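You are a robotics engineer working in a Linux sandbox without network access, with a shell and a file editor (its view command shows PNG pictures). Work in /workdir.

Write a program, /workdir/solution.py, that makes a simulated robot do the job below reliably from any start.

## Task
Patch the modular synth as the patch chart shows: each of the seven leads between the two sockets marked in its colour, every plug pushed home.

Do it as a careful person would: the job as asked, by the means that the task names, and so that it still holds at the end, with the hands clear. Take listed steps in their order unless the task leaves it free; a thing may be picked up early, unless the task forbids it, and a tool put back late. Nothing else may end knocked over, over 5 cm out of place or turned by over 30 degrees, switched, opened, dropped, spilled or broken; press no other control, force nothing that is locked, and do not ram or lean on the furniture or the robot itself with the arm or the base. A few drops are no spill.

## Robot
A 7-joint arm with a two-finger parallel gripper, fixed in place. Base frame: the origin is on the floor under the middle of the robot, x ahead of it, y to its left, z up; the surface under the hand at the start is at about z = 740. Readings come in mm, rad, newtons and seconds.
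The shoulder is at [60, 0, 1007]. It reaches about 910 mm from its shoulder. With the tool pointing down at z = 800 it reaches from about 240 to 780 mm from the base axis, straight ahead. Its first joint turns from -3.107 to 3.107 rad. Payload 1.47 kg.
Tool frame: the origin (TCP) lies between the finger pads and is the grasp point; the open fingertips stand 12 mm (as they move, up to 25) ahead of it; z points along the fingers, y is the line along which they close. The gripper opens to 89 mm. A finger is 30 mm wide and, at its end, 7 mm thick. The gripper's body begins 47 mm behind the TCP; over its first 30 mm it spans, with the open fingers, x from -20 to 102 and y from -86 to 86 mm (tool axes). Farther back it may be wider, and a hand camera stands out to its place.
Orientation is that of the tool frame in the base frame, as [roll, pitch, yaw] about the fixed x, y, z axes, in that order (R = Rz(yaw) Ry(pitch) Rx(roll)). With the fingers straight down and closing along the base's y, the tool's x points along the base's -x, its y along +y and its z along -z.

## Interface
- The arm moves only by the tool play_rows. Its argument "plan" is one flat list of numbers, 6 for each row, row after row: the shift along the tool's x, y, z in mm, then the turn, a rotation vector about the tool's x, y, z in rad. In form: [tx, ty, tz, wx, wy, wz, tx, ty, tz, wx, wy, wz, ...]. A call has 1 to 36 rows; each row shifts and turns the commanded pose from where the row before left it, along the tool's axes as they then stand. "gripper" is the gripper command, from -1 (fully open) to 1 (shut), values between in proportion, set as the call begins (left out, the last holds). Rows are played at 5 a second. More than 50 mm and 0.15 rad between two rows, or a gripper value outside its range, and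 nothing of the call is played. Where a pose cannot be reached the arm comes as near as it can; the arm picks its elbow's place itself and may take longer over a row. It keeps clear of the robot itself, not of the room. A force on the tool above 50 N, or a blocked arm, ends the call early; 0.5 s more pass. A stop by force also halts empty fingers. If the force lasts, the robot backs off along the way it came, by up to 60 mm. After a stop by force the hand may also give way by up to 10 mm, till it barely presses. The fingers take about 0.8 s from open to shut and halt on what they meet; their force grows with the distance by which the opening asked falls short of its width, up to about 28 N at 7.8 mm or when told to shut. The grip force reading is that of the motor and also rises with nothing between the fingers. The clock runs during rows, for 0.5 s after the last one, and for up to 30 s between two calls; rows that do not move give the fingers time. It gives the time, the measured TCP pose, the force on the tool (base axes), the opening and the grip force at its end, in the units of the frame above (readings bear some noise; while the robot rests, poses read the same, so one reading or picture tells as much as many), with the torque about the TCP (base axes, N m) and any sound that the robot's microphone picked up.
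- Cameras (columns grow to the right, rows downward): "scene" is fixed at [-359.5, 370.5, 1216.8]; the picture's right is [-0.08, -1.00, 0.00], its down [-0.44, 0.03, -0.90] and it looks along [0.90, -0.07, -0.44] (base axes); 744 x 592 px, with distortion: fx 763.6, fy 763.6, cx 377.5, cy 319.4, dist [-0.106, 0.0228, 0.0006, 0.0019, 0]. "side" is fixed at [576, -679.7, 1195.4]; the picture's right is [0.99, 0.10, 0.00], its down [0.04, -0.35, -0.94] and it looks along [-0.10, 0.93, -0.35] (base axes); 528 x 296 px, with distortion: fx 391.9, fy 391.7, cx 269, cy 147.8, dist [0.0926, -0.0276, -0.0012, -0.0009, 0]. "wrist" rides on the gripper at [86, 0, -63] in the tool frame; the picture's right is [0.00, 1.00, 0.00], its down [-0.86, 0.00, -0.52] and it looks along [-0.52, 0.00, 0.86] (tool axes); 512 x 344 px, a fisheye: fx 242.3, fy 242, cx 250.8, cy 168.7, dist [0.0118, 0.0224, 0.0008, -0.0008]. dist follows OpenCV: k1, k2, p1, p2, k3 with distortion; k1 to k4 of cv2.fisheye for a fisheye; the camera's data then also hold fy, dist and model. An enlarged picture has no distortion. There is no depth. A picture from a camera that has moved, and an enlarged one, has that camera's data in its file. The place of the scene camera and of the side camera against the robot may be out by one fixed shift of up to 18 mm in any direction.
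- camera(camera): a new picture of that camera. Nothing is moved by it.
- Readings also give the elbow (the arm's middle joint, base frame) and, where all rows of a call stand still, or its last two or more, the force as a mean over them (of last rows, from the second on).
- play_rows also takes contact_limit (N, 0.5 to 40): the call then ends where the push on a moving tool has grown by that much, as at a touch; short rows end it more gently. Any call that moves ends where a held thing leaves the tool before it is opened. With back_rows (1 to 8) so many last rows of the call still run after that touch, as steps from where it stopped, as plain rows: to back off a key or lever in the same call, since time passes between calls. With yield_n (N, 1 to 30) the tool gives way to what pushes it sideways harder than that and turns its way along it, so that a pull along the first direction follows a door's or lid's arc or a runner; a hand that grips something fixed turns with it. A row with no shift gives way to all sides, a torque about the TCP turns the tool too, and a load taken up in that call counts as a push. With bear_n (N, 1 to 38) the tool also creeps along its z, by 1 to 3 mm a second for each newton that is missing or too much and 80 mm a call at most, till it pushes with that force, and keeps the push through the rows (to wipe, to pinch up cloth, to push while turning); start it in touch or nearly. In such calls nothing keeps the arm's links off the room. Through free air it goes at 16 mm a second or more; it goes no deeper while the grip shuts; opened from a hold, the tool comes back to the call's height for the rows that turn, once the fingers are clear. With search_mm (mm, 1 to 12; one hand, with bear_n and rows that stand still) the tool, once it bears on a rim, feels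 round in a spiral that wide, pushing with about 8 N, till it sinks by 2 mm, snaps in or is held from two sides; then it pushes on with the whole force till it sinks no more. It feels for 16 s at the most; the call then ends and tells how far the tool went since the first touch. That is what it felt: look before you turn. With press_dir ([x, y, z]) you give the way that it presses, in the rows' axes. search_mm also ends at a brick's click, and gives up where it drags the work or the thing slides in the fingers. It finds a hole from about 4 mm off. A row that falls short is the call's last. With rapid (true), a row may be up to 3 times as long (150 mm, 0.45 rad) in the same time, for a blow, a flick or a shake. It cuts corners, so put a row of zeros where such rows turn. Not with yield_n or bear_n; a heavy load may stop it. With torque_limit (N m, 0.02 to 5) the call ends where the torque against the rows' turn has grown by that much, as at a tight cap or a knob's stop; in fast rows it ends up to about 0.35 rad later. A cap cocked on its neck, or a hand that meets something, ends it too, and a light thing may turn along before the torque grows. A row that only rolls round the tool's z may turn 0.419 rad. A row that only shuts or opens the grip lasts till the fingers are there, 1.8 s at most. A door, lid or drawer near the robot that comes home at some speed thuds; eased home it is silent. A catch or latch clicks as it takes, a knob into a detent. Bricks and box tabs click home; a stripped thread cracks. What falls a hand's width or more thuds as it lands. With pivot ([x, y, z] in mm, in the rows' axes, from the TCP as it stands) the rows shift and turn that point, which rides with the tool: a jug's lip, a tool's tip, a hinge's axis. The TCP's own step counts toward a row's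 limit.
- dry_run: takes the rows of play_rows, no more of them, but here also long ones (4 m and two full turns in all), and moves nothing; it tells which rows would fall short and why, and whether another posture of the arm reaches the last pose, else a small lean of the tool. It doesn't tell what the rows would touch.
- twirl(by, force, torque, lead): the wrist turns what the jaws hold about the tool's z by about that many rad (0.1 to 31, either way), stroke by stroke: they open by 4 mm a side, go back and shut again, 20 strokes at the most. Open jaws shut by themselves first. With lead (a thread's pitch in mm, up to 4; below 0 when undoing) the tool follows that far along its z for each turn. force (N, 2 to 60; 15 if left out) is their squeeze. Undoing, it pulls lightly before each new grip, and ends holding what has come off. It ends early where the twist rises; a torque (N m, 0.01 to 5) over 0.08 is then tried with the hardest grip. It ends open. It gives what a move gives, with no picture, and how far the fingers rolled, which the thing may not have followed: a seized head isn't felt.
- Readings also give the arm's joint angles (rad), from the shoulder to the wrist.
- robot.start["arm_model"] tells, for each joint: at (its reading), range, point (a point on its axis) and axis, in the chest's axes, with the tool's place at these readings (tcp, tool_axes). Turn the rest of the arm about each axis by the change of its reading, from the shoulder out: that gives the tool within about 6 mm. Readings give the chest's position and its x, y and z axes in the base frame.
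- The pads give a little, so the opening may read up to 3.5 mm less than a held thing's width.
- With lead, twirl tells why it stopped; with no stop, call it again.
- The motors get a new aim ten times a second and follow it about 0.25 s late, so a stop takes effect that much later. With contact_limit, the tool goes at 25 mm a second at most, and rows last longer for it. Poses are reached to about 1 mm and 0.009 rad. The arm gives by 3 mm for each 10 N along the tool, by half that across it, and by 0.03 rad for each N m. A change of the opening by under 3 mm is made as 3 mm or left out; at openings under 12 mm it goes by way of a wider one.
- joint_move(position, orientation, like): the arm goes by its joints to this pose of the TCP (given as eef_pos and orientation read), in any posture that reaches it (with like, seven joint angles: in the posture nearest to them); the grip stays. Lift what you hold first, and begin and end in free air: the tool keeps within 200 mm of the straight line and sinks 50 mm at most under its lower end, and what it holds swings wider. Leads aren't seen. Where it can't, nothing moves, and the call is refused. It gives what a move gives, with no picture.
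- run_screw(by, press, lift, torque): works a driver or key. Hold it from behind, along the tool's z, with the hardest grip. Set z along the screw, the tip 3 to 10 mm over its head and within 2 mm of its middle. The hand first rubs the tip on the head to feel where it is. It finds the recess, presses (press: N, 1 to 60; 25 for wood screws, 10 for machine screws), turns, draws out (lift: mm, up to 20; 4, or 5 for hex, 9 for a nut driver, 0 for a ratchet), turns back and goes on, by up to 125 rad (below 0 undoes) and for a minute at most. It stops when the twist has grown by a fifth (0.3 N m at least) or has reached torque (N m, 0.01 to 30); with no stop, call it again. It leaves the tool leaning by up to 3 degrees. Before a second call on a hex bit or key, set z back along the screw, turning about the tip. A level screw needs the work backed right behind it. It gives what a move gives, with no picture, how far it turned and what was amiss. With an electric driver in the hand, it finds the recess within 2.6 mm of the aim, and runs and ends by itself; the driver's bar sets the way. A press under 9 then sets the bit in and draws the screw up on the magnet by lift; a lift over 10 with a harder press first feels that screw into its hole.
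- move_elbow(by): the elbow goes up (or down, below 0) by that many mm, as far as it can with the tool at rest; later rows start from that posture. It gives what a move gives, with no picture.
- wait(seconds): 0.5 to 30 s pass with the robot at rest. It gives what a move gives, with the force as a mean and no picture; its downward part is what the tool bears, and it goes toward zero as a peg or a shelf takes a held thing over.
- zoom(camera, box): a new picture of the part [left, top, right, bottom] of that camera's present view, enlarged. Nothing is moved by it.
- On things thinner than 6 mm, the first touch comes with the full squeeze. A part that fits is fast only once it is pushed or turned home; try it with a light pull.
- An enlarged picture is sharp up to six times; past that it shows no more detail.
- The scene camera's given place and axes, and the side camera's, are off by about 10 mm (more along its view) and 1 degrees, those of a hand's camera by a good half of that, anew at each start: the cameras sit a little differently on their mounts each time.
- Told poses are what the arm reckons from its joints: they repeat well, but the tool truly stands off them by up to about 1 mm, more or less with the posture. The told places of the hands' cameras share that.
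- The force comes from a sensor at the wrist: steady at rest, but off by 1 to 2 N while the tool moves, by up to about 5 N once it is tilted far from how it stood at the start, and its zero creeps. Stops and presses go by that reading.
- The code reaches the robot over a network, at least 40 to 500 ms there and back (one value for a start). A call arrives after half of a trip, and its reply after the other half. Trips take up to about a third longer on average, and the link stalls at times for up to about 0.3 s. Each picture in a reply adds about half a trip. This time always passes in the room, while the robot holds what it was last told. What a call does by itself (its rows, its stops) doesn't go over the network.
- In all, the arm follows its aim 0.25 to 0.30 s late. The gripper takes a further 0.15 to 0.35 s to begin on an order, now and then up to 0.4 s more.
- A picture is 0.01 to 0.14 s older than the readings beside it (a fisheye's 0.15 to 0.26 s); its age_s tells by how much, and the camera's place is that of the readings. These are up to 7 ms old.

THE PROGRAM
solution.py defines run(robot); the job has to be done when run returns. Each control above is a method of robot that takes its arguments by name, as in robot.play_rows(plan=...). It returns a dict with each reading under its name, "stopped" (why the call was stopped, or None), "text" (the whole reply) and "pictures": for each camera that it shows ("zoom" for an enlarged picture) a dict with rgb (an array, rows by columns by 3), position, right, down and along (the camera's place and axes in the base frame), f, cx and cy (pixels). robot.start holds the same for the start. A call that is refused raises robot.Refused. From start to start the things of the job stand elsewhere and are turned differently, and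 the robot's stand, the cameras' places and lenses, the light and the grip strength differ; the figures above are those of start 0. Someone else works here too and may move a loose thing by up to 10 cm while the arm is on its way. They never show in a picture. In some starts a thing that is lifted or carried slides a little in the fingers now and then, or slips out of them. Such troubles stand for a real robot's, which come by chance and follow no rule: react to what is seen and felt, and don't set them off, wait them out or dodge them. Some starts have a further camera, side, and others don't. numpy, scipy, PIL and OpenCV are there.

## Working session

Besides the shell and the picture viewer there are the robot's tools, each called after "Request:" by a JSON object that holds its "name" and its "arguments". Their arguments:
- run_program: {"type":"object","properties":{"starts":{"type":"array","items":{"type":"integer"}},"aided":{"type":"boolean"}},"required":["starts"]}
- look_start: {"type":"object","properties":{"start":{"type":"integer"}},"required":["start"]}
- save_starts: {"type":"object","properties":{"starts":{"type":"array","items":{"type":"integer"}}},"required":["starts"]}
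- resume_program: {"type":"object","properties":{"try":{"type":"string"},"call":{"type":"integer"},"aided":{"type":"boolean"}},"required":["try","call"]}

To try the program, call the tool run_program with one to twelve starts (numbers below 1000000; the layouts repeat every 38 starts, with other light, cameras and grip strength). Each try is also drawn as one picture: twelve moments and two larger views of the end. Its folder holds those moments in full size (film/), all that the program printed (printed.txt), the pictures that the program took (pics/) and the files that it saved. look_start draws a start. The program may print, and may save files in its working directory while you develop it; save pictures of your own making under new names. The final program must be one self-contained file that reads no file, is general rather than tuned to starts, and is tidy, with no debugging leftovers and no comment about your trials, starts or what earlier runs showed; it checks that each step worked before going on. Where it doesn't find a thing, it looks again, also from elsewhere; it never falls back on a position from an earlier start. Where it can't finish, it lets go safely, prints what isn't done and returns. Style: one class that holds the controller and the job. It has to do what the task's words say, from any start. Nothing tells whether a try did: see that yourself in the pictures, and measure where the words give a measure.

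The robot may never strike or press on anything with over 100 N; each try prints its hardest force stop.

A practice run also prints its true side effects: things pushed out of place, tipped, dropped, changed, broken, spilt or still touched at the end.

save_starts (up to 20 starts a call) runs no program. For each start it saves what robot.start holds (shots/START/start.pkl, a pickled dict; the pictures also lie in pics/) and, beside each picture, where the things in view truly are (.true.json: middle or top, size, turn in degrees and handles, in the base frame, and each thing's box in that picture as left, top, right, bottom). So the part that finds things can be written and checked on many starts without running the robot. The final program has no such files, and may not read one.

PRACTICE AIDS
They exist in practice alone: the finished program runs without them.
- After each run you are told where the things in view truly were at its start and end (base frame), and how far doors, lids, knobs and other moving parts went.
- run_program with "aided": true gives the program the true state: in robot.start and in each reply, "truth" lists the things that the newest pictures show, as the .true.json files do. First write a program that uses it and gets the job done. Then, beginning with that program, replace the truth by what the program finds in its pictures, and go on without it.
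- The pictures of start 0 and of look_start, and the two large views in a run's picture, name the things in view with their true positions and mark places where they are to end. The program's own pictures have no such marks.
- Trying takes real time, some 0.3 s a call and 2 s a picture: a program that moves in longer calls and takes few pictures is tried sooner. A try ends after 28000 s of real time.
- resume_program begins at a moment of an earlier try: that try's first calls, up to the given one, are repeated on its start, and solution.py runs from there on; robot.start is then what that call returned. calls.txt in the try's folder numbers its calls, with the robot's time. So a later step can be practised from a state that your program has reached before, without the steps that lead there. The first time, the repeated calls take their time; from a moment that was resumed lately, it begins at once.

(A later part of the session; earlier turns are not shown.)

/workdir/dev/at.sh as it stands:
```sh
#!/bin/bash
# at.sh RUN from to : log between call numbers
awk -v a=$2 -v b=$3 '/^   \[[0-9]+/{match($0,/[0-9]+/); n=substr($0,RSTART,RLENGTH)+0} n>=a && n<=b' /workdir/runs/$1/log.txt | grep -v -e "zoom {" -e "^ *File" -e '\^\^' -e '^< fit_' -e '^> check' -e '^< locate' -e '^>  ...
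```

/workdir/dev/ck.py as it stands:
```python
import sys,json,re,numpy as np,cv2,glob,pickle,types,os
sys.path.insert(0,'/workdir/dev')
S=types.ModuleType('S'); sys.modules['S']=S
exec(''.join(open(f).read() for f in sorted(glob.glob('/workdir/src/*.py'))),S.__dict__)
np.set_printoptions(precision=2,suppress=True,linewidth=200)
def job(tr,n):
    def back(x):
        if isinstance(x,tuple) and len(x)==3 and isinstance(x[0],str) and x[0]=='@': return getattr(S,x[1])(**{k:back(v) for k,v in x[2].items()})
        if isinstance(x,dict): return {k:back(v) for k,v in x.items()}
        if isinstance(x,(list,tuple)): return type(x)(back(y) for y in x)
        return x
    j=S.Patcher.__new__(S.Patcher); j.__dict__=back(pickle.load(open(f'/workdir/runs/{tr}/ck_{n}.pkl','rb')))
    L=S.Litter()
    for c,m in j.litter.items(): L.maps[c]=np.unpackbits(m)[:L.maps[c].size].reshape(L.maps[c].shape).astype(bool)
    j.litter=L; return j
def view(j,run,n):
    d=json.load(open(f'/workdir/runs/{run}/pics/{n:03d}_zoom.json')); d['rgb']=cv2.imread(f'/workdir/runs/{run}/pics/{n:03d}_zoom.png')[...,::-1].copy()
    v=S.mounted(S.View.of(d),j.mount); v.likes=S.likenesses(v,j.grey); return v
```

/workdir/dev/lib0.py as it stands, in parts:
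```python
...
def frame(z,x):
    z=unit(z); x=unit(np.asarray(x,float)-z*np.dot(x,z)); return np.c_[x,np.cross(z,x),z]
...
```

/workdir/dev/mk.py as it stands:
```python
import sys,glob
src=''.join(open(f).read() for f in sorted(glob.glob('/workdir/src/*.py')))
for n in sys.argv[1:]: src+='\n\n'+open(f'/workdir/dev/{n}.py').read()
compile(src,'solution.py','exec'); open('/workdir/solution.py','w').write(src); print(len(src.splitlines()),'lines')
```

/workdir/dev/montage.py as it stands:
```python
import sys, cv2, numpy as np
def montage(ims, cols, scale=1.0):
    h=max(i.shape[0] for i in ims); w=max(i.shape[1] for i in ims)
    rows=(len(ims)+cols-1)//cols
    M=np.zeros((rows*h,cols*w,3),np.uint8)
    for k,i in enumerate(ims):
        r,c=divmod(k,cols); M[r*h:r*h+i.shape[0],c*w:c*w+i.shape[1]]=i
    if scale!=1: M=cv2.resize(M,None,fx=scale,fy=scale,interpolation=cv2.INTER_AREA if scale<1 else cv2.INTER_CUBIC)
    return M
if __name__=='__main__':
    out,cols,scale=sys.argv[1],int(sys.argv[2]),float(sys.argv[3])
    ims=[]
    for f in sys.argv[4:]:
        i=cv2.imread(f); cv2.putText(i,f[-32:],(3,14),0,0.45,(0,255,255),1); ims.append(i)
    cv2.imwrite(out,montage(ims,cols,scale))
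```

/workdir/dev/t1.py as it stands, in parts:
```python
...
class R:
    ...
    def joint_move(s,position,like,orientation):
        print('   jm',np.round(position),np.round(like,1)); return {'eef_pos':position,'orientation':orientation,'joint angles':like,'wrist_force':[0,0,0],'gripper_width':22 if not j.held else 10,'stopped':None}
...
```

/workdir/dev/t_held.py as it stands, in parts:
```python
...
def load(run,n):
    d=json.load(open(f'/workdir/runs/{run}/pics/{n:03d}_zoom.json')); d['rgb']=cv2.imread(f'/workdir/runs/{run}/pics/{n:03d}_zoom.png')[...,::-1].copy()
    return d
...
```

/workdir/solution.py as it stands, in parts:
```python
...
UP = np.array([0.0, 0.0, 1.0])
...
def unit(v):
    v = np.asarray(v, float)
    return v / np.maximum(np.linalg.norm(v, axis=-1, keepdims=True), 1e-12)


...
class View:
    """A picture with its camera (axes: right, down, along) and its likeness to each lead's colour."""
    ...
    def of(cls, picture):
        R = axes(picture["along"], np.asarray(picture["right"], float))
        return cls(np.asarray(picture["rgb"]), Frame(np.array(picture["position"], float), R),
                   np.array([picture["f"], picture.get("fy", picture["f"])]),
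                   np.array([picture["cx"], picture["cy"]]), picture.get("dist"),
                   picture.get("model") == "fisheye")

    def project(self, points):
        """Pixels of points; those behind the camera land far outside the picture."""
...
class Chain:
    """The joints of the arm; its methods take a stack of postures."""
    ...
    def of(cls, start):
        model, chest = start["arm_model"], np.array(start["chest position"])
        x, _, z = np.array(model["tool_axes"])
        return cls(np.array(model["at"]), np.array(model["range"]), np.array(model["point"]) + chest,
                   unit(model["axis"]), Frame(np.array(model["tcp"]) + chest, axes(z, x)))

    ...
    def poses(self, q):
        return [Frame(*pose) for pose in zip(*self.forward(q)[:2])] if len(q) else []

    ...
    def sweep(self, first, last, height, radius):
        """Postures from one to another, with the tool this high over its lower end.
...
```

```bash
cd /workdir && chmod +x dev/*.sh; python3 - <<'EOF'
import pickle,glob,numpy as np
for s in range(28):
    d=pickle.load(open(f'/workdir/shots/{s}/start.pkl','rb'))
    P=d['pictures']
    print(s,np.round(P['scene']['position']), np.round(P['side']['position']) if 'side' in P else '', d['chest position'], np.round(d['eef_pos']))
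print(d.keys()); print(d['text'])
EOF
python3 dev/montage.py dev/out/sides.jpg 3 1.0 $(ls shots/*/pics/*side.png | head -12)
```

```text
0 [-360.  370. 1217.] [ 576. -680. 1195.] [-0.2, -0.1, 1007.1] [ 447.  252. 1037.]
1 [-252.  371. 1374.] [ 747. -594. 1099.] [0.0, -0.0, 1006.9] [ 416.   -7. 1016.]
2 [-123. -908. 1091.] [ 115.  730. 1091.] [-0.1, 0.1, 1007.1] [ 425. -182. 1006.]
3 [ -90. -855. 1237.] [ 186.  677. 1236.] [-0.2, 0.1, 1006.8] [ 528.  -82. 1022.]
4 [ 780. -633. 1195.] [-366.  517. 1195.] [-0.1, -0.1, 1006.9] [ 319.  410. 1101.]
5 [  -4. -930. 1114.] [  60.  683. 1115.] [-0.1, -0.1, 1007.1] [ 367. -371. 1062.]
6 [-344.  372. 1381.] [ 476. -602. 1284.] [0.1, 0.0, 1006.9] [ 445.   34. 1000.]
7 [ 806. -491. 1127.] [-440.  490. 1127.] [-0.0, 0.1, 1007.0] [  96.  389. 1026.]
8 [  40.  418. 1540.] [-160. -938. 1130.] [-0.0, -0.0, 1007.0] [ 270. -300. 1047.]
9 [ 167.  756. 1117.] [ -11. -845. 1188.] [-0.0, 0.0, 1007.1] [ 447.  -54. 1098.]
10 [ 499. -490. 1252.] [-371.  797. 1126.] [0.0, -0.0, 1007.0] [ 118.  354. 1004.]
11 [ -52. -898. 1227.] [  50.  680. 1227.] [0.1, -0.1, 1007.1] [ 429. -174. 1006.]
12 [-154. -596. 1519.] [ -823. -1133.  1548.] [-0.1, 0.0, 1007.0] [ 369.  129. 1092.]
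13 [ 447. -592. 1156.] [-528.  451. 1156.] [-0.1, -0.0, 1007.1] [ 434.  312. 1027.]
14 [-369. -918. 1738.] [ -37.  598. 1198.] [0.1, -0.1, 1006.9] [ 415. -205. 1044.]
15 [ 863. -475. 1154.] [-460.  443. 1154.] [0.0, -0.0, 1007.0] [ 203.  345. 1035.]
16 [ 350. -564. 1215.] [-464.  570. 1234.] [0.1, 0.2, 1006.9] [ 434.  310. 1052.]
17 [ 752. -559. 1237.] [ 1008. -1214.  1495.] [0.1, -0.0, 1007.1] [ 384.  371. 1087.]
18 [ 741. -428. 1273.] [  510. -1212.  1554.] [-0.2, 0.2, 1006.9] [ 421.  146. 1018.]
19 [ 446. -581. 1108.] [-411.  542. 1085.] [0.0, -0.0, 1007.0] [ 307.  364. 1058.]
20 [ -15. -757. 1495.] [-119.  580. 1162.] [0.1, 0.1, 1006.8] [ 377. -109. 1083.]
21 [  77.  758. 1215.] [ -42. -798. 1216.] [-0.1, 0.0, 1007.1] [ 393.  218. 1089.]
22 [ 698. -622. 1112.] [-402.  548. 1111.] [-0.1, -0.2, 1006.9] [442. 301. 998.]
23 [  94.  752. 1093.] [ -23. -871. 1095.] [-0.0, 0.0, 1007.2] [ 503.   -7. 1042.]
24 [  -6. -635. 1495.] [  61.  780. 1096.] [-0.1, -0.0, 1007.2] [ 397.  213. 1090.]
25 [-162.  624. 1406.] [ 687. -630. 1214.] [0.1, 0.0, 1007.0] [ 366.  138. 1105.]
26 [ 505. -686. 1132.] [-466.  406. 1112.] [-0.0, -0.0, 1007.0] [ 442.  161. 1071.]
27 [ 734. -529. 1214.] [  417. -1301.  1488.] [0.1, 0.1, 1007.1] [ 378.  105. 1075.]
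dict_keys(['stopped', 'text', 't', 'eef_pos', 'orientation', 'wrist_force', 'ft_torque', 'gripper_width', 'grasp_force', 'joint angles', 'elbow', 'chest position', 'chest axes', 'pictures', 'arm_model'])
t: 0.0
eef_pos: [377.5, 104.7, 1074.6]
orientation: [3.141, 0.0, -3.142]
wrist_force: [0.0, 0.0, 0.0]
ft_torque: [0.0, 0.0, 0.0]
gripper_width: 88.7
grasp_force: 0.1
joint angles: [1.203, -0.653, -0.627, 2.176, -0.365, 1.522, -2.443]
elbow: [36.9, -144.9, 1265.9]
chest position: [0.1, 0.1, 1007.1]
chest axes: [[1.0, 0.0, 0.0], [0.0, 1.0, 0.0], [0.0, 0.0, 1.0]]
```

View /workdir/dev/out/sides.jpg

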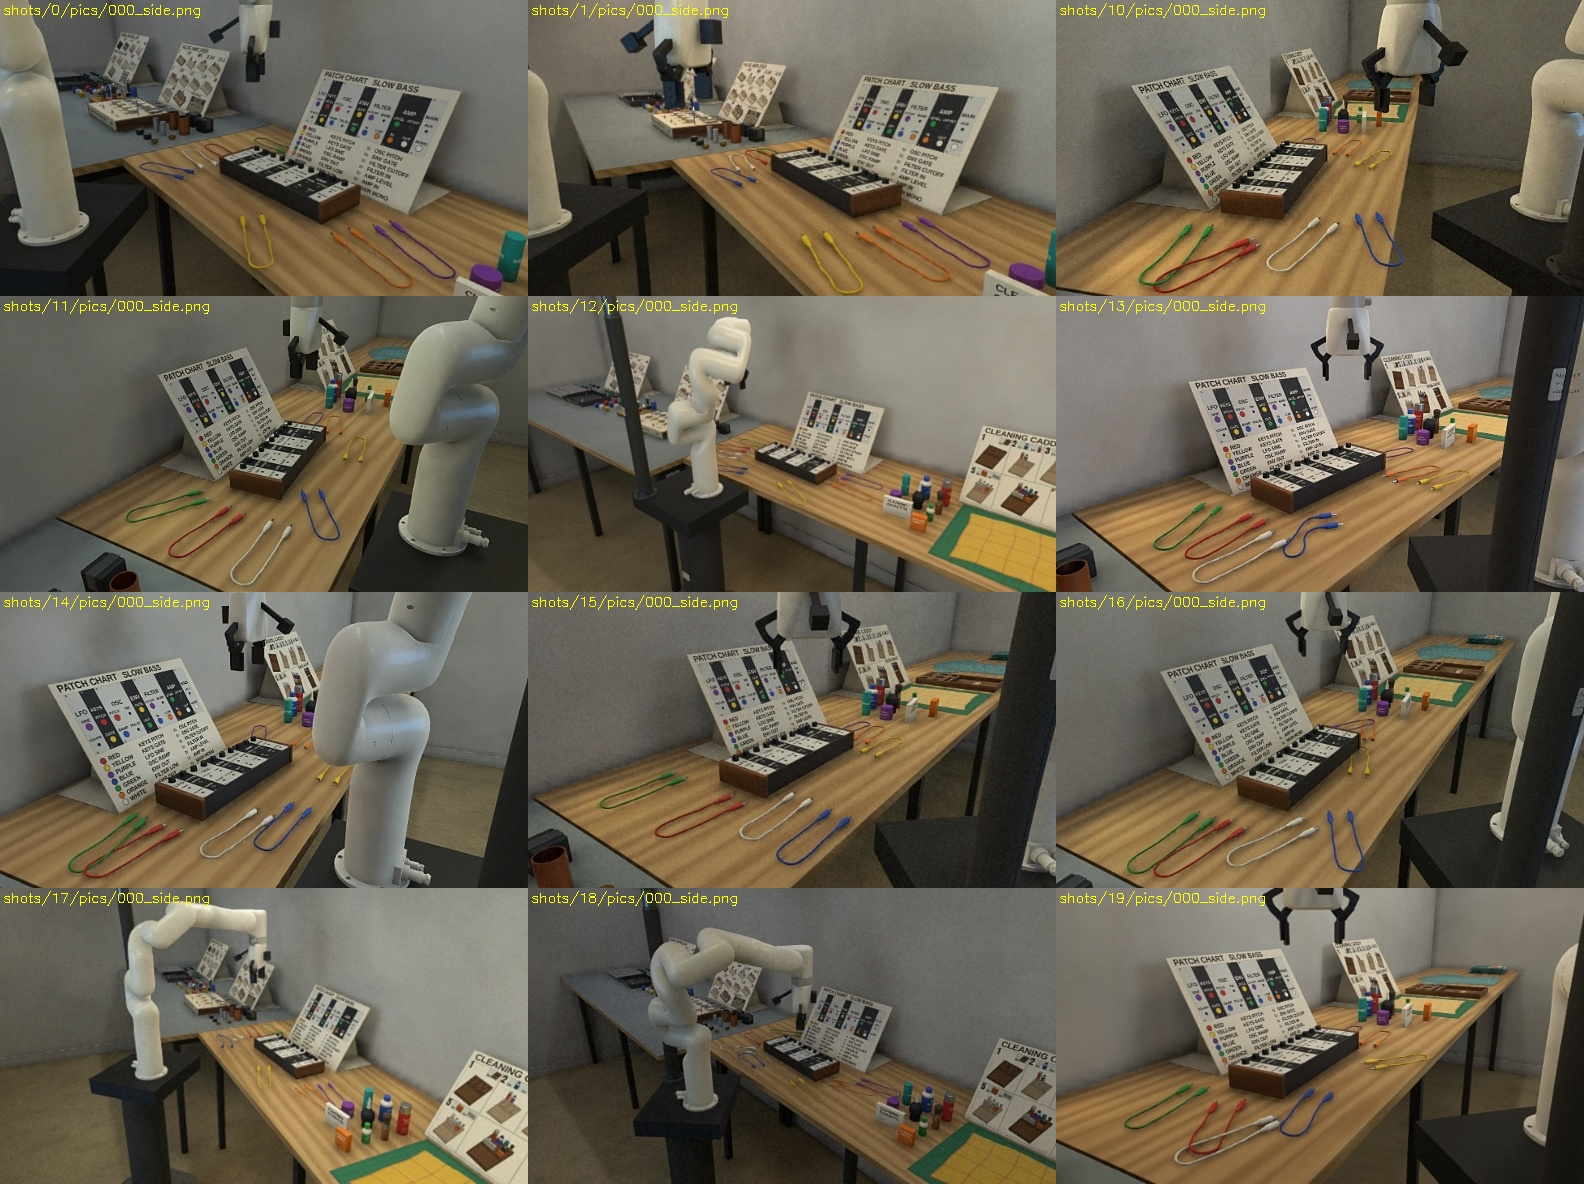

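```bash
cd /workdir && Q=1 dev/at.sh 031_start0 58 68; python3 dev/mk.py e11; cat >> solution.py <<'EOF'
START=0; Q1=[-0.2, 0.4, 0.1, 2.8, -0.9, -1.1, -0.2]
EOF
cat > dev/t15.py <<'EOF'
from ck import *
from S import *
ims=[]
for s in (12,17,18,27,13,15):
    d=pickle.load(open(f'/workdir/shots/{s}/start.pkl','rb')); v=View.of(d['pictures']['side']); im=cv2.resize(v.rgb[...,::-1],None,fx=2,fy=2,interpolation=cv2.INTER_CUBIC)
    im=(255*(im/255.)**.6).astype(np.uint8)
    def line(P,c):
        px=v.project(np.array(P,float))*2
        for a,b in zip(px,px[1:]):
            if a.min()>-5000 and b.min()>-5000: cv2.line(im,tuple(a.astype(int)),tuple(b.astype(int)),c,1)
    mx,my,r,h,cx=map(float,sys.argv[1:6])
    side=unit(np.cross(UP,np.array([mx,my,0])-v.frame.p*[1,1,0]))
    for sg in (-1,1): line([np.array([mx,my,z])+sg*r*side for z in range(740,1700,60)],(0,0,255))
    line([[cx+a*h,b*h,740] for a,b in ((1,1),(1,-1),(-1,-1),(-1,1),(1,1))],(0,255,0))
    ims.append(im[:592,:700] if s in(12,17,18,27) else im[:592,-700:])
cv2.imwrite('out/mast.jpg',np.vstack([np.hstack(ims[:3]),np.hstack(ims[3:])]))
EOF
cd dev; python3 t15.py -110 170 35 150 30
```

```text
 [58] jm p=[604.8 -37.9 1110.9] F=[-0.1 -0.1 -0.5] w=9.9 q=[-0.1 0.3 -0.0 1.3 0.0 1.6 1.0] 
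 [59] jm p=[401.4 101.5 1109.4] F=[0.8 -1.0 0.3] w=9.9 q=[0.3 -0.2 -0.0 1.8 -0.1 1.8 0.1] 
 [60] jm p=[310.7 164.5 1108.7] F=[0.5 -1.0 0.3] w=9.9 q=[0.6 -0.4 0.0 2.0 -0.0 1.8 -0.2] 
 [61] jm p=[333.3 172.0 998.9] F=[0.3 -0.9 0.1] w=9.9 q=[0.6 -0.3 0.0 2.2 -0.1 1.5 -0.2] 
 [62] jm p=[399.9 193.8 933.8] F=[0.5 -1.0 0.5] w=9.9 q=[0.6 -0.0 0.0 2.1 -0.1 1.3 -0.3] 
 [63] jm p=[447.4 140.2 902.6] F=[0.5 -0.8 0.2] w=9.9 q=[0.5 0.1 -0.1 2.1 -0.1 1.2 -0.4] 
 [64] jm p=[457.4 152.3 890.4] F=[-0.5 0.6 -1.8] w=9.9 q=[0.2 -0.2 0.1 2.7 -0.5 0.2 -0.3] 
 [65] joint_move REFUSED it found no way there; nothing [-0.2 0.4 0.1 2.8 -0.9 -1.1 -0.2]
 [65] joint_move REFUSED it found no way there; nothing [-0.2 0.4 0.1 2.8 -0.9 -1.2 -0.2]
 [65] joint_move REFUSED it found no way there; nothing [-0.2 0.3 0.1 2.8 -0.9 -1. -0.2]
 [65] joint_move REFUSED it found no way there; nothing [-0.3 0.5 0.2 2.7 -0.9 -1.2 -0.2]
 [65] joint_move REFUSED it found no way there; nothing [-0.2 0.2 0.1 2.8 -0.8 -0.9 -0.2]
 [65] r 7 p=[467.9 163.4 877.3] F=[0.2 1.0 -3.5] w=9.9 q=[1.9 -0.7 -2.0 2.9 -0.5 -0.7 -0.9] 
 [66] jm p=[471.4 167.4 874.3] F=[0.2 1.4 -3.6] w=9.9 q=[-0.3 0.6 0.2 2.7 -0.9 -1.3 -0.2] 
 [67] r 4 p=[511.0 212.5 851.5] F=[0.1 1.4 -3.4] w=9.9 q=[-0.2 0.7 0.3 2.6 -0.8 -1.2 -0.2] 
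< bring [[1,5],0.85]
> set_in purple [1,5] 0.85
< check_held True held Plug([-14.34 0.58 28.28],[-0.97 -0.01 0.24])
1749 lines
```

View /workdir/dev/out/mast.jpg

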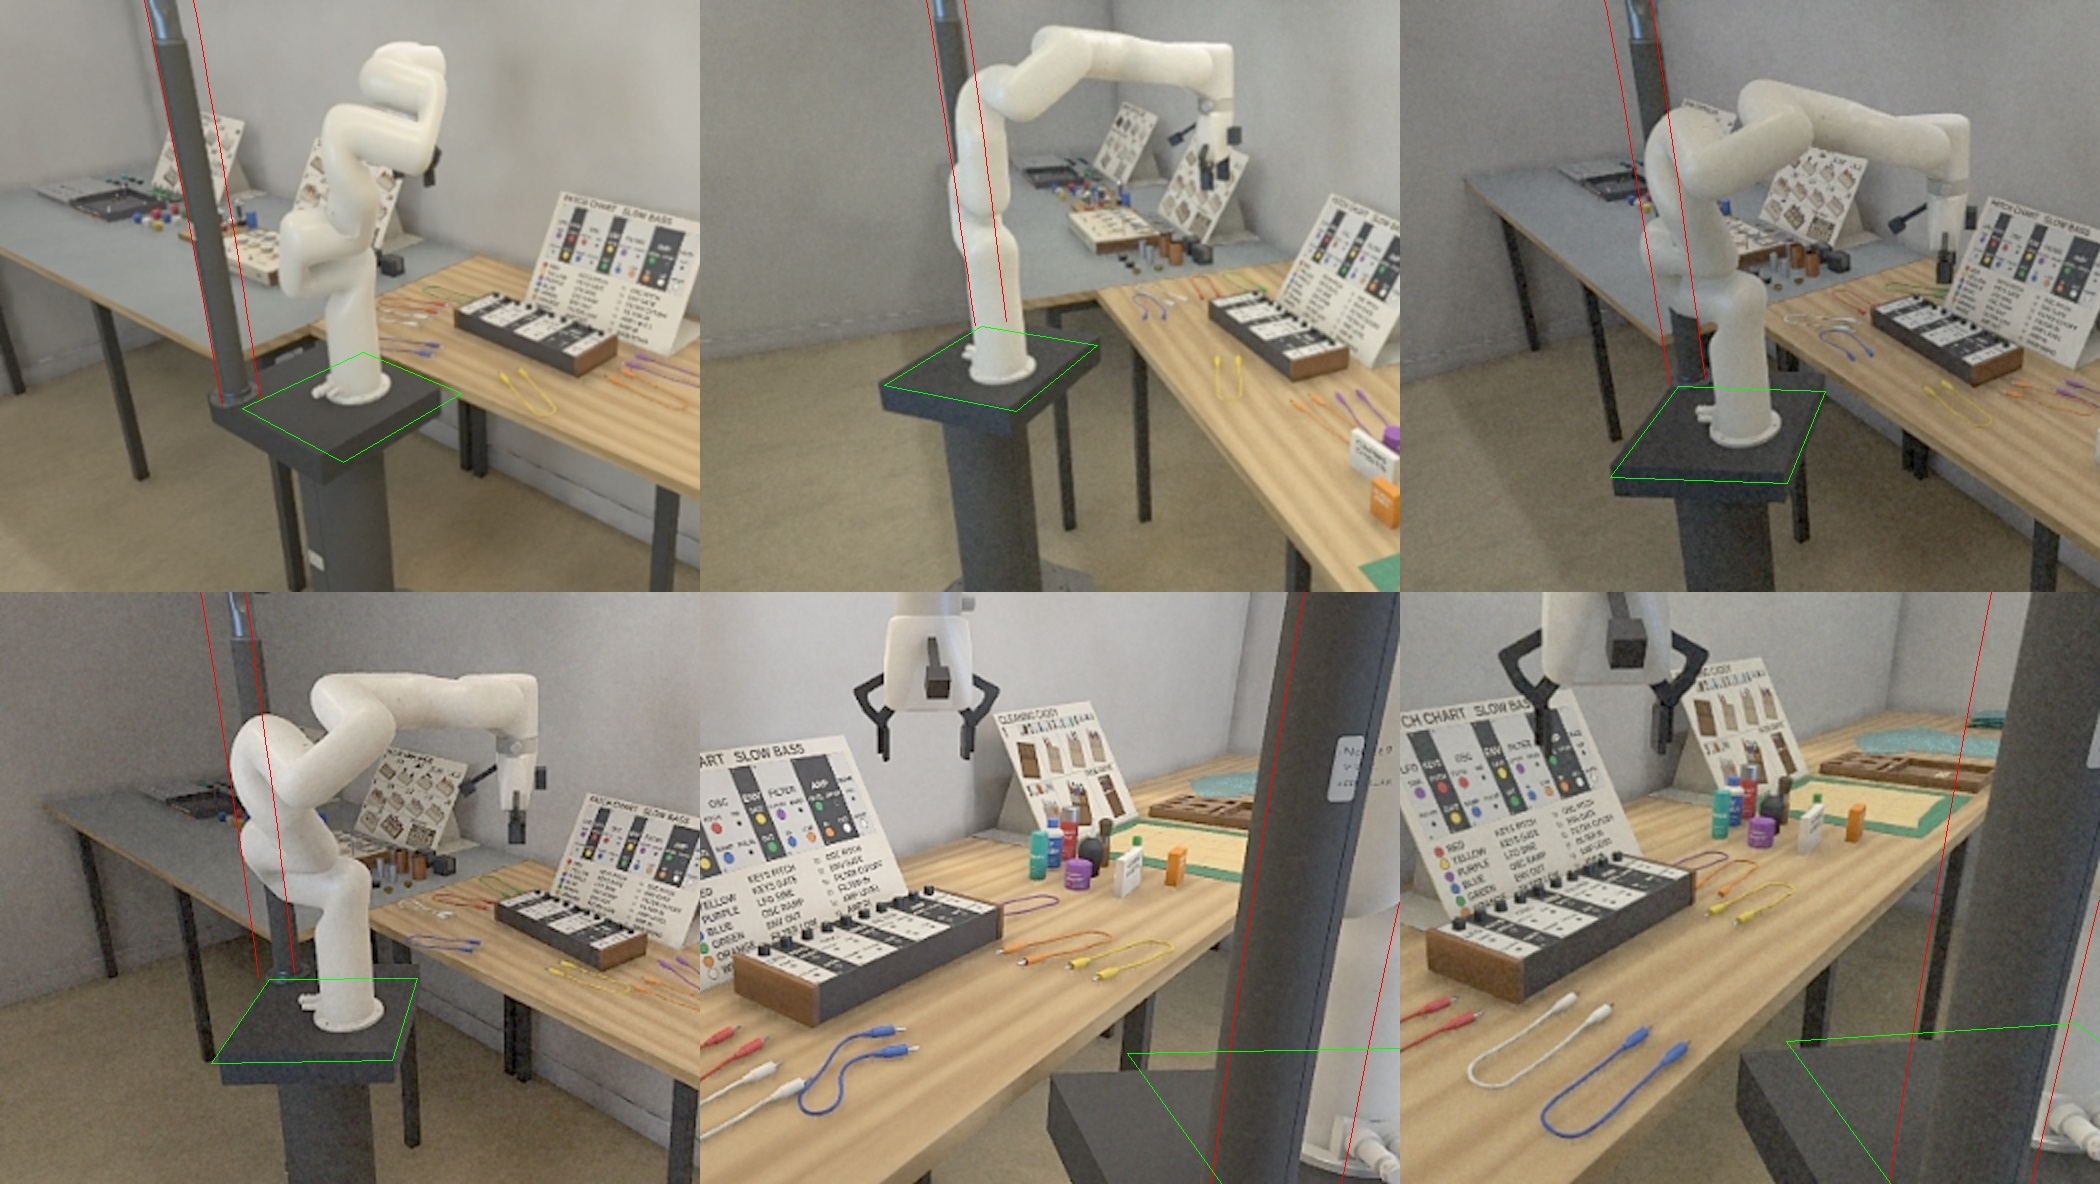

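Request:
{"name": "resume_program", "arguments": {"try": "031_start0", "call": 64}}

```text
start 0: the program ran to its end; ended at 133 s after 19 calls; force stops 0; side effects: none; picture: runs/034_start0/film.png
truly, at the start (base frame, mm): red patch lead middle [283.0, 505.0, 742.0]; red patch plug middle [331.0, 419.0, 745.0], turned -135.0 degrees; red patch plug middle [364.0, 448.0, 745.0], turned -135.0 degrees; yellow patch lead middle [489.0, -21.0, 742.0]; yellow patch plug middle [442.0, 67.0, 745.0], turned -162.0 degrees; yellow patch plug middle [485.0, 79.0, 745.0], turned -162.0 degrees; purple patch lead middle [802.0, -9.0, 742.0]; purple patch plug middle [735.0, 65.0, 745.0], turned -148.0 degrees; purple patch plug middle [773.0, 86.0, 745.0], turned -147.0 degrees; blue patch lead middle [153.0, 332.0, 742.0]; blue patch plug middle [233.0, 273.0, 745.0], turned -111.0 degrees; blue patch plug middle [250.0, 314.0, 745.0], turned -111.0 degrees; green patch lead middle [442.0, 588.0, 742.0]; green patch plug middle [495.0, 503.0, 745.0], turned -132.0 degrees; green patch plug middle [526.0, 534.0, 745.0], turned -132.0 degrees; orange patch lead middle [719.0, -47.0, 742.0]
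truly, at the end (base frame, mm): red patch lead middle [283.0, 505.0, 742.0]; red patch plug middle [331.0, 419.0, 745.0], turned -135.0 degrees; red patch plug middle [364.0, 448.0, 745.0], turned -135.0 degrees; yellow patch lead middle [489.0, -21.0, 742.0]; yellow patch plug middle [442.0, 67.0, 745.0], turned -162.0 degrees; yellow patch plug middle [485.0, 79.0, 745.0], turned -162.0 degrees; purple patch lead middle [444.0, 255.0, 799.0]; purple patch plug middle [474.0, 155.0, 760.0], turned 83.0 degrees; purple patch plug middle [328.0, 233.0, 753.0], turned 55.0 degrees; blue patch lead middle [153.0, 332.0, 742.0]; blue patch plug middle [233.0, 273.0, 745.0], turned -111.0 degrees; blue patch plug middle [250.0, 314.0, 745.0], turned -111.0 degrees; green patch lead middle [442.0, 588.0, 742.0]; green patch plug middle [495.0, 503.0, 745.0], turned -132.0 degrees; green patch plug middle [526.0, 534.0, 745.0], turned -132.0 degrees; orange patch lead middle [722.0, -44.0, 743.0]
[ 0.23 -0.24  0.13  2.71 -0.49  0.24 -0.3 ] [457.2, 152.1, 890.3] [455.08 163.32 865.29]
same REF
again REF
nolike ok [ 0.6  0.5 -0.7  2.7 -0.9 -1.4  0.1] back 0.01
(0, 0, 40) REF
(0, 0, 100) REF
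(30, 0, 0) REF
(-30, 0, 0) REF
(0, 30, 0) REF
(0, -30, 0) REF
0.25 ok [ 0.1 -0.1  0.2  2.7 -0.6 -0.1 -0.3] back 0.01
0.5 ok [ 0.   0.1  0.1  2.8 -0.7 -0.4 -0.2] back 0.01
0.75 REF
grip changed ok [-0.2  0.4  0.1  2.8 -0.9 -1.1 -0.2] back 0.01
```

```bash
cd /workdir && cat > dev/e12.py <<'EOF'
def run(robot):
    import pickle
    np.set_printoptions(precision=2, suppress=True, linewidth=200)
    ch=Chain.of(pickle.load(open(f'/workdir/shots/{START}/start.pkl','rb')))
    r=robot.wait(seconds=0.5); q0=np.array(r['joint angles']); q1=np.array(Q1)
    def go(q):
        f=ch.poses(q[None])[0]
        try: r=robot.joint_move(position=f.p.tolist(),orientation=Rotation.from_matrix(f.R).as_euler('xyz').tolist(),like=q.tolist())
        except robot.Refused as e: return 'REF'
        return f"ok {np.abs(np.array(r['joint angles'])-q).max():.2f} t{r['t']:.1f}"
    track=ch.sweep(q0,q1,0,0)
    for n in (8,4,2,1):
        ks=np.linspace(0,48,n+1).astype(int)
        print(n,[go(track[k]) for k in ks[1:]]); print('  back',[go(track[k]) for k in ks[-2::-1]])
EOF
python3 dev/mk.py e12; cat >> solution.py <<'EOF'
START=0; Q1=[-0.2, 0.4, 0.1, 2.8, -0.9, -1.1, -0.2]
EOF
```

```text
1742 lines
```

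Request:
{"name": "resume_program", "arguments": {"try": "031_start0", "call": 64}}

```text
start 0: the program ran to its end; ended at 150 s after 31 calls; force stops 0; side effects: mod purple lead a is still touched; picture: runs/035_start0/film.png
truly, at the start (base frame, mm): red patch lead middle [283.0, 505.0, 742.0]; red patch plug middle [331.0, 419.0, 745.0], turned -135.0 degrees; red patch plug middle [364.0, 448.0, 745.0], turned -135.0 degrees; yellow patch lead middle [489.0, -21.0, 742.0]; yellow patch plug middle [442.0, 67.0, 745.0], turned -162.0 degrees; yellow patch plug middle [485.0, 79.0, 745.0], turned -162.0 degrees; purple patch lead middle [802.0, -9.0, 742.0]; purple patch plug middle [735.0, 65.0, 745.0], turned -148.0 degrees; purple patch plug middle [773.0, 86.0, 745.0], turned -147.0 degrees; blue patch lead middle [153.0, 332.0, 742.0]; blue patch plug middle [233.0, 273.0, 745.0], turned -111.0 degrees; blue patch plug middle [250.0, 314.0, 745.0], turned -111.0 degrees; green patch lead middle [442.0, 588.0, 742.0]; green patch plug middle [495.0, 503.0, 745.0], turned -132.0 degrees; green patch plug middle [526.0, 534.0, 745.0], turned -132.0 degrees; orange patch lead middle [719.0, -47.0, 742.0]
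truly, at the end (base frame, mm): red patch lead middle [283.0, 505.0, 742.0]; red patch plug middle [331.0, 419.0, 745.0], turned -135.0 degrees; red patch plug middle [364.0, 448.0, 745.0], turned -135.0 degrees; yellow patch lead middle [489.0, -21.0, 742.0]; yellow patch plug middle [442.0, 67.0, 745.0], turned -162.0 degrees; yellow patch plug middle [485.0, 79.0, 745.0], turned -162.0 degrees; purple patch lead middle [443.0, 251.0, 822.0]; purple patch plug middle [468.0, 150.0, 866.0], turned 23.0 degrees; purple patch plug middle [316.0, 243.0, 753.0], turned -38.0 degrees; blue patch lead middle [153.0, 332.0, 742.0]; blue patch plug middle [233.0, 273.0, 745.0], turned -111.0 degrees; blue patch plug middle [250.0, 314.0, 745.0], turned -111.0 degrees; green patch lead middle [442.0, 588.0, 742.0]; green patch plug middle [495.0, 503.0, 745.0], turned -132.0 degrees; green patch plug middle [526.0, 534.0, 745.0], turned -132.0 degrees; orange patch lead middle [722.0, -44.0, 743.0]
8 ['ok 0.01 t111.6', 'ok 0.02 t112.8', 'ok 0.06 t114.0', 'ok 0.11 t115.3', 'ok 0.15 t116.5', 'ok 0.01 t117.8', 'ok 0.02 t119.0', 'ok 0.02 t120.2']
  back ['ok 0.02 t121.4', 'ok 0.01 t122.6', 'ok 0.01 t123.8', 'ok 0.04 t125.2', 'ok 0.07 t126.5', 'ok 0.14 t127.8', 'ok 0.02 t129.1', 'ok 0.02 t130.4']
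4 ['ok 0.02 t131.8', 'ok 0.11 t133.3', 'ok 0.01 t134.7', 'ok 0.01 t136.1']
  back ['ok 0.01 t137.4', 'ok 0.05 t138.9', 'ok 0.13 t140.4', 'ok 0.01 t141.8']
2 ['ok 0.17 t143.6', 'ok 0.01 t145.3']
  back ['ok 0.06 t147.1', 'ok 0.01 t148.9']
1 ['REF']
  back ['ok 0.01 t150.2']
```

```bash
cd /workdir/dev && cat t13.py; python3 t13.py 031; cat t5.py | head -40; cat t11.py
```

```text
from ck import *
from S import *
num=r'[-\d. e]+'
def arr(s): return np.array(s.split(),float)
for run in sorted(glob.glob(f'/workdir/runs/{sys.argv[1]}_*')):
    run=run.split('/')[-1]; txt=open(f'/workdir/runs/{run}/log.txt').read()
    ck=int(re.search(r'CK (\d+) prepared',txt).group(1)); j=job(run,ck); sy=j.room.synth
    for m in re.finditer(rf'> lay_out (\w+ )?\[({num})\] \[({num})\]',txt):
        land,pl=sy.into(arr(m.group(2))),sy.into(arr(m.group(3))); rest=txt[m.end():]
        b=re.search(r'> set_in (\w+) \[(\d),(\d)\] (\S+)',rest)
        if not b: continue
        w=rest.find('> withdraw'); f=re.search(rf'< plugs_near \[(\[Plug\(\[({num})\],\[({num})\])?',rest[w:])
        if w<0 or not f: continue
        way=np.sign(land[0]-pl[0]); nxt=re.search(r'> tug|< draw_near.*(Grip\(.*\))',rest[w:])
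        s=f'{run[4:]:8}{b.group(1):7}{"fb"[int(b.group(2))]}{b.group(3)} way{way:+.0f} head{np.degrees(float(b.group(4))-bearing_of(sy.R[:,1]))*way:+4.0f} '
        if f.group(1):
            x=Plug(arr(f.group(2)),arr(f.group(3))).into(sy); s+=f'X du{(x.p[0]-pl[0])*way:+5.0f} v{x.p[1]:+5.0f} dir{np.degrees(np.arctan2(x.a[0]*way,-x.a[1])):+5.0f} pitch{x.a[2]:+.1f} '
        else: s+='not found '
        print(s,nxt.group(1) or 'TUG')
start0  purple b5 way-1 head  +0 not found  TUG
start0  red    b1 way+1 head +10 X du +107 v -109 dir  +32 pitch-0.5  Grip(75,-1,28,0)
start0  yellow b4 way-1 head  +0 X du  +69 v  -91 dir  +12 pitch-0.7  Grip(75,-1,28,0)
start0  green  f4 way+1 head  -0 X du +140 v -108 dir  +42 pitch-0.5  Grip(75,-1,28,0)
start0  blue   f5 way-1 head  +0 X du +133 v -106 dir  +26 pitch-0.5  Grip(75,-1,28,0)
start0  orange f7 way-1 head  +0 X du +147 v -121 dir  +49 pitch-0.4  Grip(75,-1,28,0)
start0  white  f8 way+1 head  -0 X du +125 v  -86 dir  +22 pitch-0.1  Grip(75,-1,28,0)
start1  purple b5 way-1 head  -0 X du +112 v -115 dir  +12 pitch-0.5  Grip(75,-1,28,0)
start1  red    b1 way+1 head  +0 X du +128 v -103 dir  +20 pitch-0.6  Grip(75,-1,28,0)
start12 purple b5 way-1 head  +0 X du +131 v  -98 dir  +11 pitch-0.6  Grip(75,-1,28,-35)
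start12 purple b5 way-1 head  +0 X du +131 v  -98 dir  +11 pitch-0.6  Grip(75,-1,28,-35)
start14 purple b5 way-1 head  -0 X du  +67 v -111 dir   -6 pitch-0.5  Grip(75,-1,28,-15)
start14 red    b1 way+1 head +20 X du  +35 v -116 dir   +8 pitch-0.6  Grip(75,-1,28,-35)
start14 yellow b4 way-1 head -10 X du   +6 v  -29 dir  -57 pitch-0.3  Grip(75,-1,28,-15)
start2  purple b5 way-1 head  -0 X du  +90 v  -99 dir   +2 pitch-0.7  Grip(75,-1,28,-15)
start2  red    b1 way+1 head +20 X du +111 v  -57 dir  +79 pitch+0.0  TUG
start3  purple b5 way-1 head +10 X du   +1 v -100 dir  -38 pitch-0.6  Grip(75,-1,28,0)
start3  red    b1 way+1 head +10 X du +114 v  -99 dir  +18 pitch-0.6  Grip(75,-1,28,0)
start3  yellow b4 way-1 head  +0 X du +122 v -137 dir  +26 pitch-0.3  Grip(75,-1,28,8)
start3  green  f4 way+1 head  -0 X du  +89 v -129 dir   +8 pitch-0.5  Grip(75,-1,28,0)
start3  blue   f5 way-1 head  +0 X du +121 v -102 dir  +24 pitch-0.6  Grip(75,-1,28,15)
start3  orange f7 way-1 head  +0 X du +137 v -111 dir  +51 pitch-0.5  Grip(75,-1,28,0)
start3  white  f8 way+1 head  -0 X du +118 v  -65 dir  +31 pitch-0.0  Grip(75,-1,28,0)
start5  purple b5 way-1 head  +0 X du +116 v -100 dir  +12 pitch-0.6  Grip(75,-1,28,-35)
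start5  red    b1 way+1 head +20 X du  +57 v -100 dir   -2 pitch-0.6  Grip(75,-1,28,-15)
start5  yellow b4 way-1 head  +0 X du  +88 v -136 dir   +6 pitch-0.3  Grip(75,-1,28,0)
start5  green  f4 way+1 head  -0 X du +119 v -105 dir  +42 pitch-0.5  Grip(75,-1,28,-15)
start5  blue   f2 way+1 head +10 X du  +93 v  -47 dir  +91 pitch+0.0  TUG
start8  purple b5 way-1 head  -0 X du +145 v -114 dir  +22 pitch-0.5  Grip(68,-1,28,15)
start8  red    b1 way+1 head +10 X du  +70 v  -99 dir   -0 pitch-0.7  Grip(75,-1,28,-15)
start8  yellow b4 way-1 head  -0 X du +109 v -148 dir   +4 pitch-0.2  Grip(68,-1,28,-35)
start8  green  f4 way+1 head  +0 X du +143 v  -71 dir  +81 pitch+0.0  TUG
from ck import *
import time
C=pickle.load(open('/workdir/dev/coarse.pkl','rb'))
seq=[(1,0),(1,5),(1,1),(1,2),(1,4),(0,1),(1,7),(0,4),(0,2),(0,5),(0,6),(0,7),(0,8),(0,9)]
def multi(ch,poses):
    p,R=S.stacked(poses); b=np.arctan2(p[:,1],p[:,0]-60); seeds=[]
    for q5,q6,q7 in ((0,-.8,0),(1.4,1.4,-1.6),(-1.4,1.4,1.6),(1.4,1.4,1.6),(-1.4,1.4,-1.6),(1.4,-1.2,-1.4),(-1.4,-1.2,1.4),(2.5,1.4,-2.5),(-2.5,1.4,2.5)):
        s=np.tile([0,0.3,0,2.2,q5,q6,q7],(len(p),1)).astype(float); s[:,0]=b; seeds.append(s)
    q,ok=ch.solve(np.vstack([p]*len(seeds)),np.vstack([R]*len(seeds)),np.vstack(seeds),50)
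    return q.reshape(len(seeds),-1,7),ok.reshape(len(seeds),-1)
lean=np.radians(float(sys.argv[1]))
sides=np.arange(-70,71,10)
for s in map(int,sys.argv[2:]):
    d=pickle.load(open(f'/workdir/shots/{s}/start.pkl','rb')); ch=S.Chain.of(d); syn=S.Frame(*C[s])
    room=S.Room(syn,S.chart_frame(syn,0,220,0),ch.points[0])
    print('start',s,syn.p,np.degrees(S.bearing_of(syn.R[:,1])-S.bearing_of(syn.p)).round())
    for sock in ((1,0),(1,4),(0,4),(0,9)):
        place=syn.out(S.socket_place(sock))
        poses=[]
        for a in sides:
            R=S.leaning(S.bearing_of(syn.R[:,1])+np.radians(a),lean)
            poses.append(S.Frame(place+S.UP*8-R@np.array([-15,0,21]),R))
        q,ok=multi(ch,poses); Q=q.reshape(-1,7)
        pl,fa,pts,_=ch.forward(Q); sph=S.link_spheres(pts,pl)
        gap=np.minimum(room.distance(sph),sph[...,2]-740).min(1)-58
        cost=np.where(ok.ravel()&(gap>0),ch.strain(Q)[0],99).reshape(ok.shape)
        k=cost.argmin(0); c=cost.min(0); b=c.argmin()
        print(sock,' '.join(f'{x:4.1f}' if x<99 else '  - ' for x in c),q[k[b],b])
from ck import *
from S import *
C=pickle.load(open('/workdir/dev/coarse.pkl','rb'))
def plugs(s):
    T={}
    for f in glob.glob(f'/workdir/shots/{s}/pics/*.true.json'):
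        for t in json.load(open(f))['things']: T[(t['name'],tuple(t['centre']))]=t
    out={}
    for c in COLOURS:
        L=[t for (n,_),t in T.items() if n==c+' patch lead']; P=[t for (n,_),t in T.items() if n==c+' patch plug']
        if not L: continue
        for p in P:
            cs=np.array(L[0]['corners']); k=np.linalg.norm(cs-p['centre'],axis=1).argmin(); a=unit((np.array(p['centre'])-cs[k])*[1,1,0])
            out.setdefault(c,[]).append(Plug(np.array(p['centre'])*[1,1,0]+UP*745.5+11*a,a))
    return out
def bare(s):
    d=pickle.load(open(f'/workdir/shots/{s}/start.pkl','rb')); j=Patcher.__new__(Patcher); j.chain=Chain.of(d); syn=Frame(*C[s])
    j.room=Room(syn,chart_frame(syn,0,220,0),j.chain.points[0]); return j
if __name__=='__main__':
  for s in range(28):
    j=bare(s); row=[]
    for c,ps in plugs(s).items():
        best=[]
        for th in (75,79):
            g=Grip(np.radians(th),-1,28.)
            best.append(min(j.awkwardness([g.on(p),g.before(p)],GAP,p.behind(60)).max() for p in ps))
        if best[0]>0.7: row.append(f'{c} {best[0]:.1f}/{best[1]:.1f} r={np.hypot(*ps[0].p[:2]):.0f} out={-ps[0].a@unit(ps[0].p*[1,1,0]):.1f}')
    print(s,'; '.join(row))
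```

```bash
cd /workdir && for s in 2 5 8 0 14 12; do echo $s; ls runs/031_start$s | grep d_ | tr '\n' ' '; echo; done; grep -n -e '> tug' -e '^! tug' runs/031_start{2,5,8}/log.txt | head -20; cat dev/pic.py
```

```text
2
d_0049_grasp.jpg d_0084_withdraw.jpg d_0102_grasp.jpg d_0131_withdraw.jpg d_0150_grasp.jpg d_0186_withdraw.jpg d_0213_tug.jpg d_0240_tug.jpg d_0267_tug.jpg d_0304_let_go.jpg d_0319_grasp.jpg d_0340_let_go.jpg d_0357_grasp.jpg d_0381_let_go.jpg 
5
d_0049_grasp.jpg d_0082_withdraw.jpg d_0099_grasp.jpg d_0130_withdraw.jpg d_0149_grasp.jpg d_0185_withdraw.jpg d_0202_grasp.jpg d_0232_withdraw.jpg d_0250_grasp.jpg d_0285_withdraw.jpg d_0303_let_go.jpg d_0317_grasp.jpg d_0350_withdraw.jpg d_0369_grasp.jpg d_0405_withdraw.jpg d_0421_grasp.jpg d_0447_withdraw.jpg d_0465_grasp.jpg d_0499_withdraw.jpg d_0521_let_go.jpg d_0539_let_go.jpg d_0563_tug.jpg d_0590_tug.jpg d_0619_tug.jpg d_0647_tug.jpg d_0650_let_go.jpg 
8
d_0049_grasp.jpg d_0084_withdraw.jpg d_0102_grasp.jpg d_0132_withdraw.jpg d_0153_grasp.jpg d_0188_withdraw.jpg d_0205_grasp.jpg d_0234_withdraw.jpg d_0252_grasp.jpg d_0286_withdraw.jpg d_0303_grasp.jpg d_0333_withdraw.jpg d_0352_grasp.jpg d_0386_withdraw.jpg d_0408_let_go.jpg d_0426_let_go.jpg d_0444_let_go.jpg 
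0
d_0053_grasp.jpg d_0090_withdraw.jpg d_0154_let_go.jpg d_0227_let_go.jpg d_0261_tug.jpg d_0276_grasp.jpg d_0307_withdraw.jpg d_0328_grasp.jpg d_0361_withdraw.jpg d_0378_grasp.jpg d_0404_withdraw.jpg d_0422_grasp.jpg d_0455_withdraw.jpg d_0472_grasp.jpg d_0502_withdraw.jpg d_0521_grasp.jpg d_0558_withdraw.jpg d_0574_grasp.jpg d_0604_withdraw.jpg d_0623_grasp.jpg d_0656_withdraw.jpg d_0672_grasp.jpg d_0700_withdraw.jpg d_0717_grasp.jpg d_0750_withdraw.jpg d_0766_grasp.jpg d_0794_withdraw.jpg d_0814_grasp.jpg d_0851_withdraw.jpg d_0868_grasp.jpg d_0899_withdraw.jpg 
14
d_0049_grasp.jpg d_0083_withdraw.jpg d_0100_grasp.jpg d_0128_withdraw.jpg d_0147_grasp.jpg d_0184_withdraw.jpg d_0202_grasp.jpg d_0232_withdraw.jpg d_0250_grasp.jpg d_0284_withdraw.jpg d_0304_grasp.jpg d_0321_let_go.jpg d_0337_grasp.jpg d_0350_let_go.jpg d_0366_grasp.jpg d_0383_let_go.jpg 
12
d_0052_grasp.jpg d_0067_let_go.jpg d_0082_grasp.jpg d_0118_withdraw.jpg d_0137_grasp.jpg d_0150_let_go.jpg d_0164_grasp.jpg d_0176_let_go.jpg 
runs/031_start2/log.txt:346:> tug red [415.74 -96.11 744.69]
runs/031_start2/log.txt:381:> tug red [421.14 -72.1  744.64]
runs/031_start2/log.txt:426:> tug red [417.98 -27.11 751.99]
runs/031_start5/log.txt:935:> tug blue [ 422.65 -121.84  744.75]
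runs/031_start5/log.txt:945:! tug Failed: the blue lead cannot be reached
runs/031_start5/log.txt:967:> tug blue [ 422.44 -121.83  745.52]
runs/031_start5/log.txt:977:! tug Failed: the blue lead cannot be reached
runs/031_start5/log.txt:1010:> tug blue [ 422.41 -123.66  745.03]
runs/031_start5/log.txt:1042:> tug blue [425.79 -96.16 744.85]
runs/031_start5/log.txt:1098:> tug blue [ 424.65 -103.5   746.03]
runs/031_start5/log.txt:1134:> tug blue [ 425.03 -113.74  742.64]
runs/031_start8/log.txt:716:> tug green [ 407.66 -272.01  745.33]
runs/031_start8/log.txt:726:! tug Failed: the green lead cannot be reached
runs/031_start8/log.txt:748:> tug green [ 407.85 -273.52  745.21]
runs/031_start8/log.txt:758:! tug Failed: the green lead cannot be reached
runs/031_start8/log.txt:780:> tug green [ 407.72 -273.28  745.99]
runs/031_start8/log.txt:790:! tug Failed: the green lead cannot be reached
"""pic(run, n): the zoom picture of logged call n"""
import re,glob
def pics(run):
    ns=[int(m.group(1)) for m in re.finditer(r'\[(\d+)\] zoom',open(f'/workdir/runs/{run}/log.txt').read())]
    fs=sorted(glob.glob(f'/workdir/runs/{run}/pics/*_zoom.png'),key=lambda f:int(f.split('/')[-1].split('_')[0]))
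    return ns,fs
def before(run,pattern,k=1):
    """zoom pictures taken last before each log line that matches"""
    ns,fs=pics(run); out=[]; i=-1
    for line in open(f'/workdir/runs/{run}/log.txt'):
        if re.search(r'\[\d+\] zoom',line): i+=1
        if re.search(pattern,line): out+=fs[max(0,i-k+1):i+1]
    return out
if __name__=='__main__':
    import sys; print(' '.join(f for run in sys.argv[3:] for f in before(run,sys.argv[1],int(sys.argv[2]))))
```

```bash
cd /workdir && python3 dev/montage.py dev/out/m.jpg 3 0.75 runs/031_start2/d_0186_withdraw.jpg runs/031_start5/d_0499_withdraw.jpg runs/031_start8/d_0386_withdraw.jpg runs/031_start2/d_0084_withdraw.jpg runs/031_start5/d_0405_withdraw.jpg runs/031_start8/d_0286_withdraw.jpg runs/031_start0/d_0090_withdraw.jpg runs/031_start0/d_0656_withdraw.jpg runs/031_start0/d_0899_withdraw.jpg; python3 -c "
import cv2; print(cv2.imread('/workdir/dev/out/m.jpg').shape)"
```

```text
(1328, 1674, 3)
```

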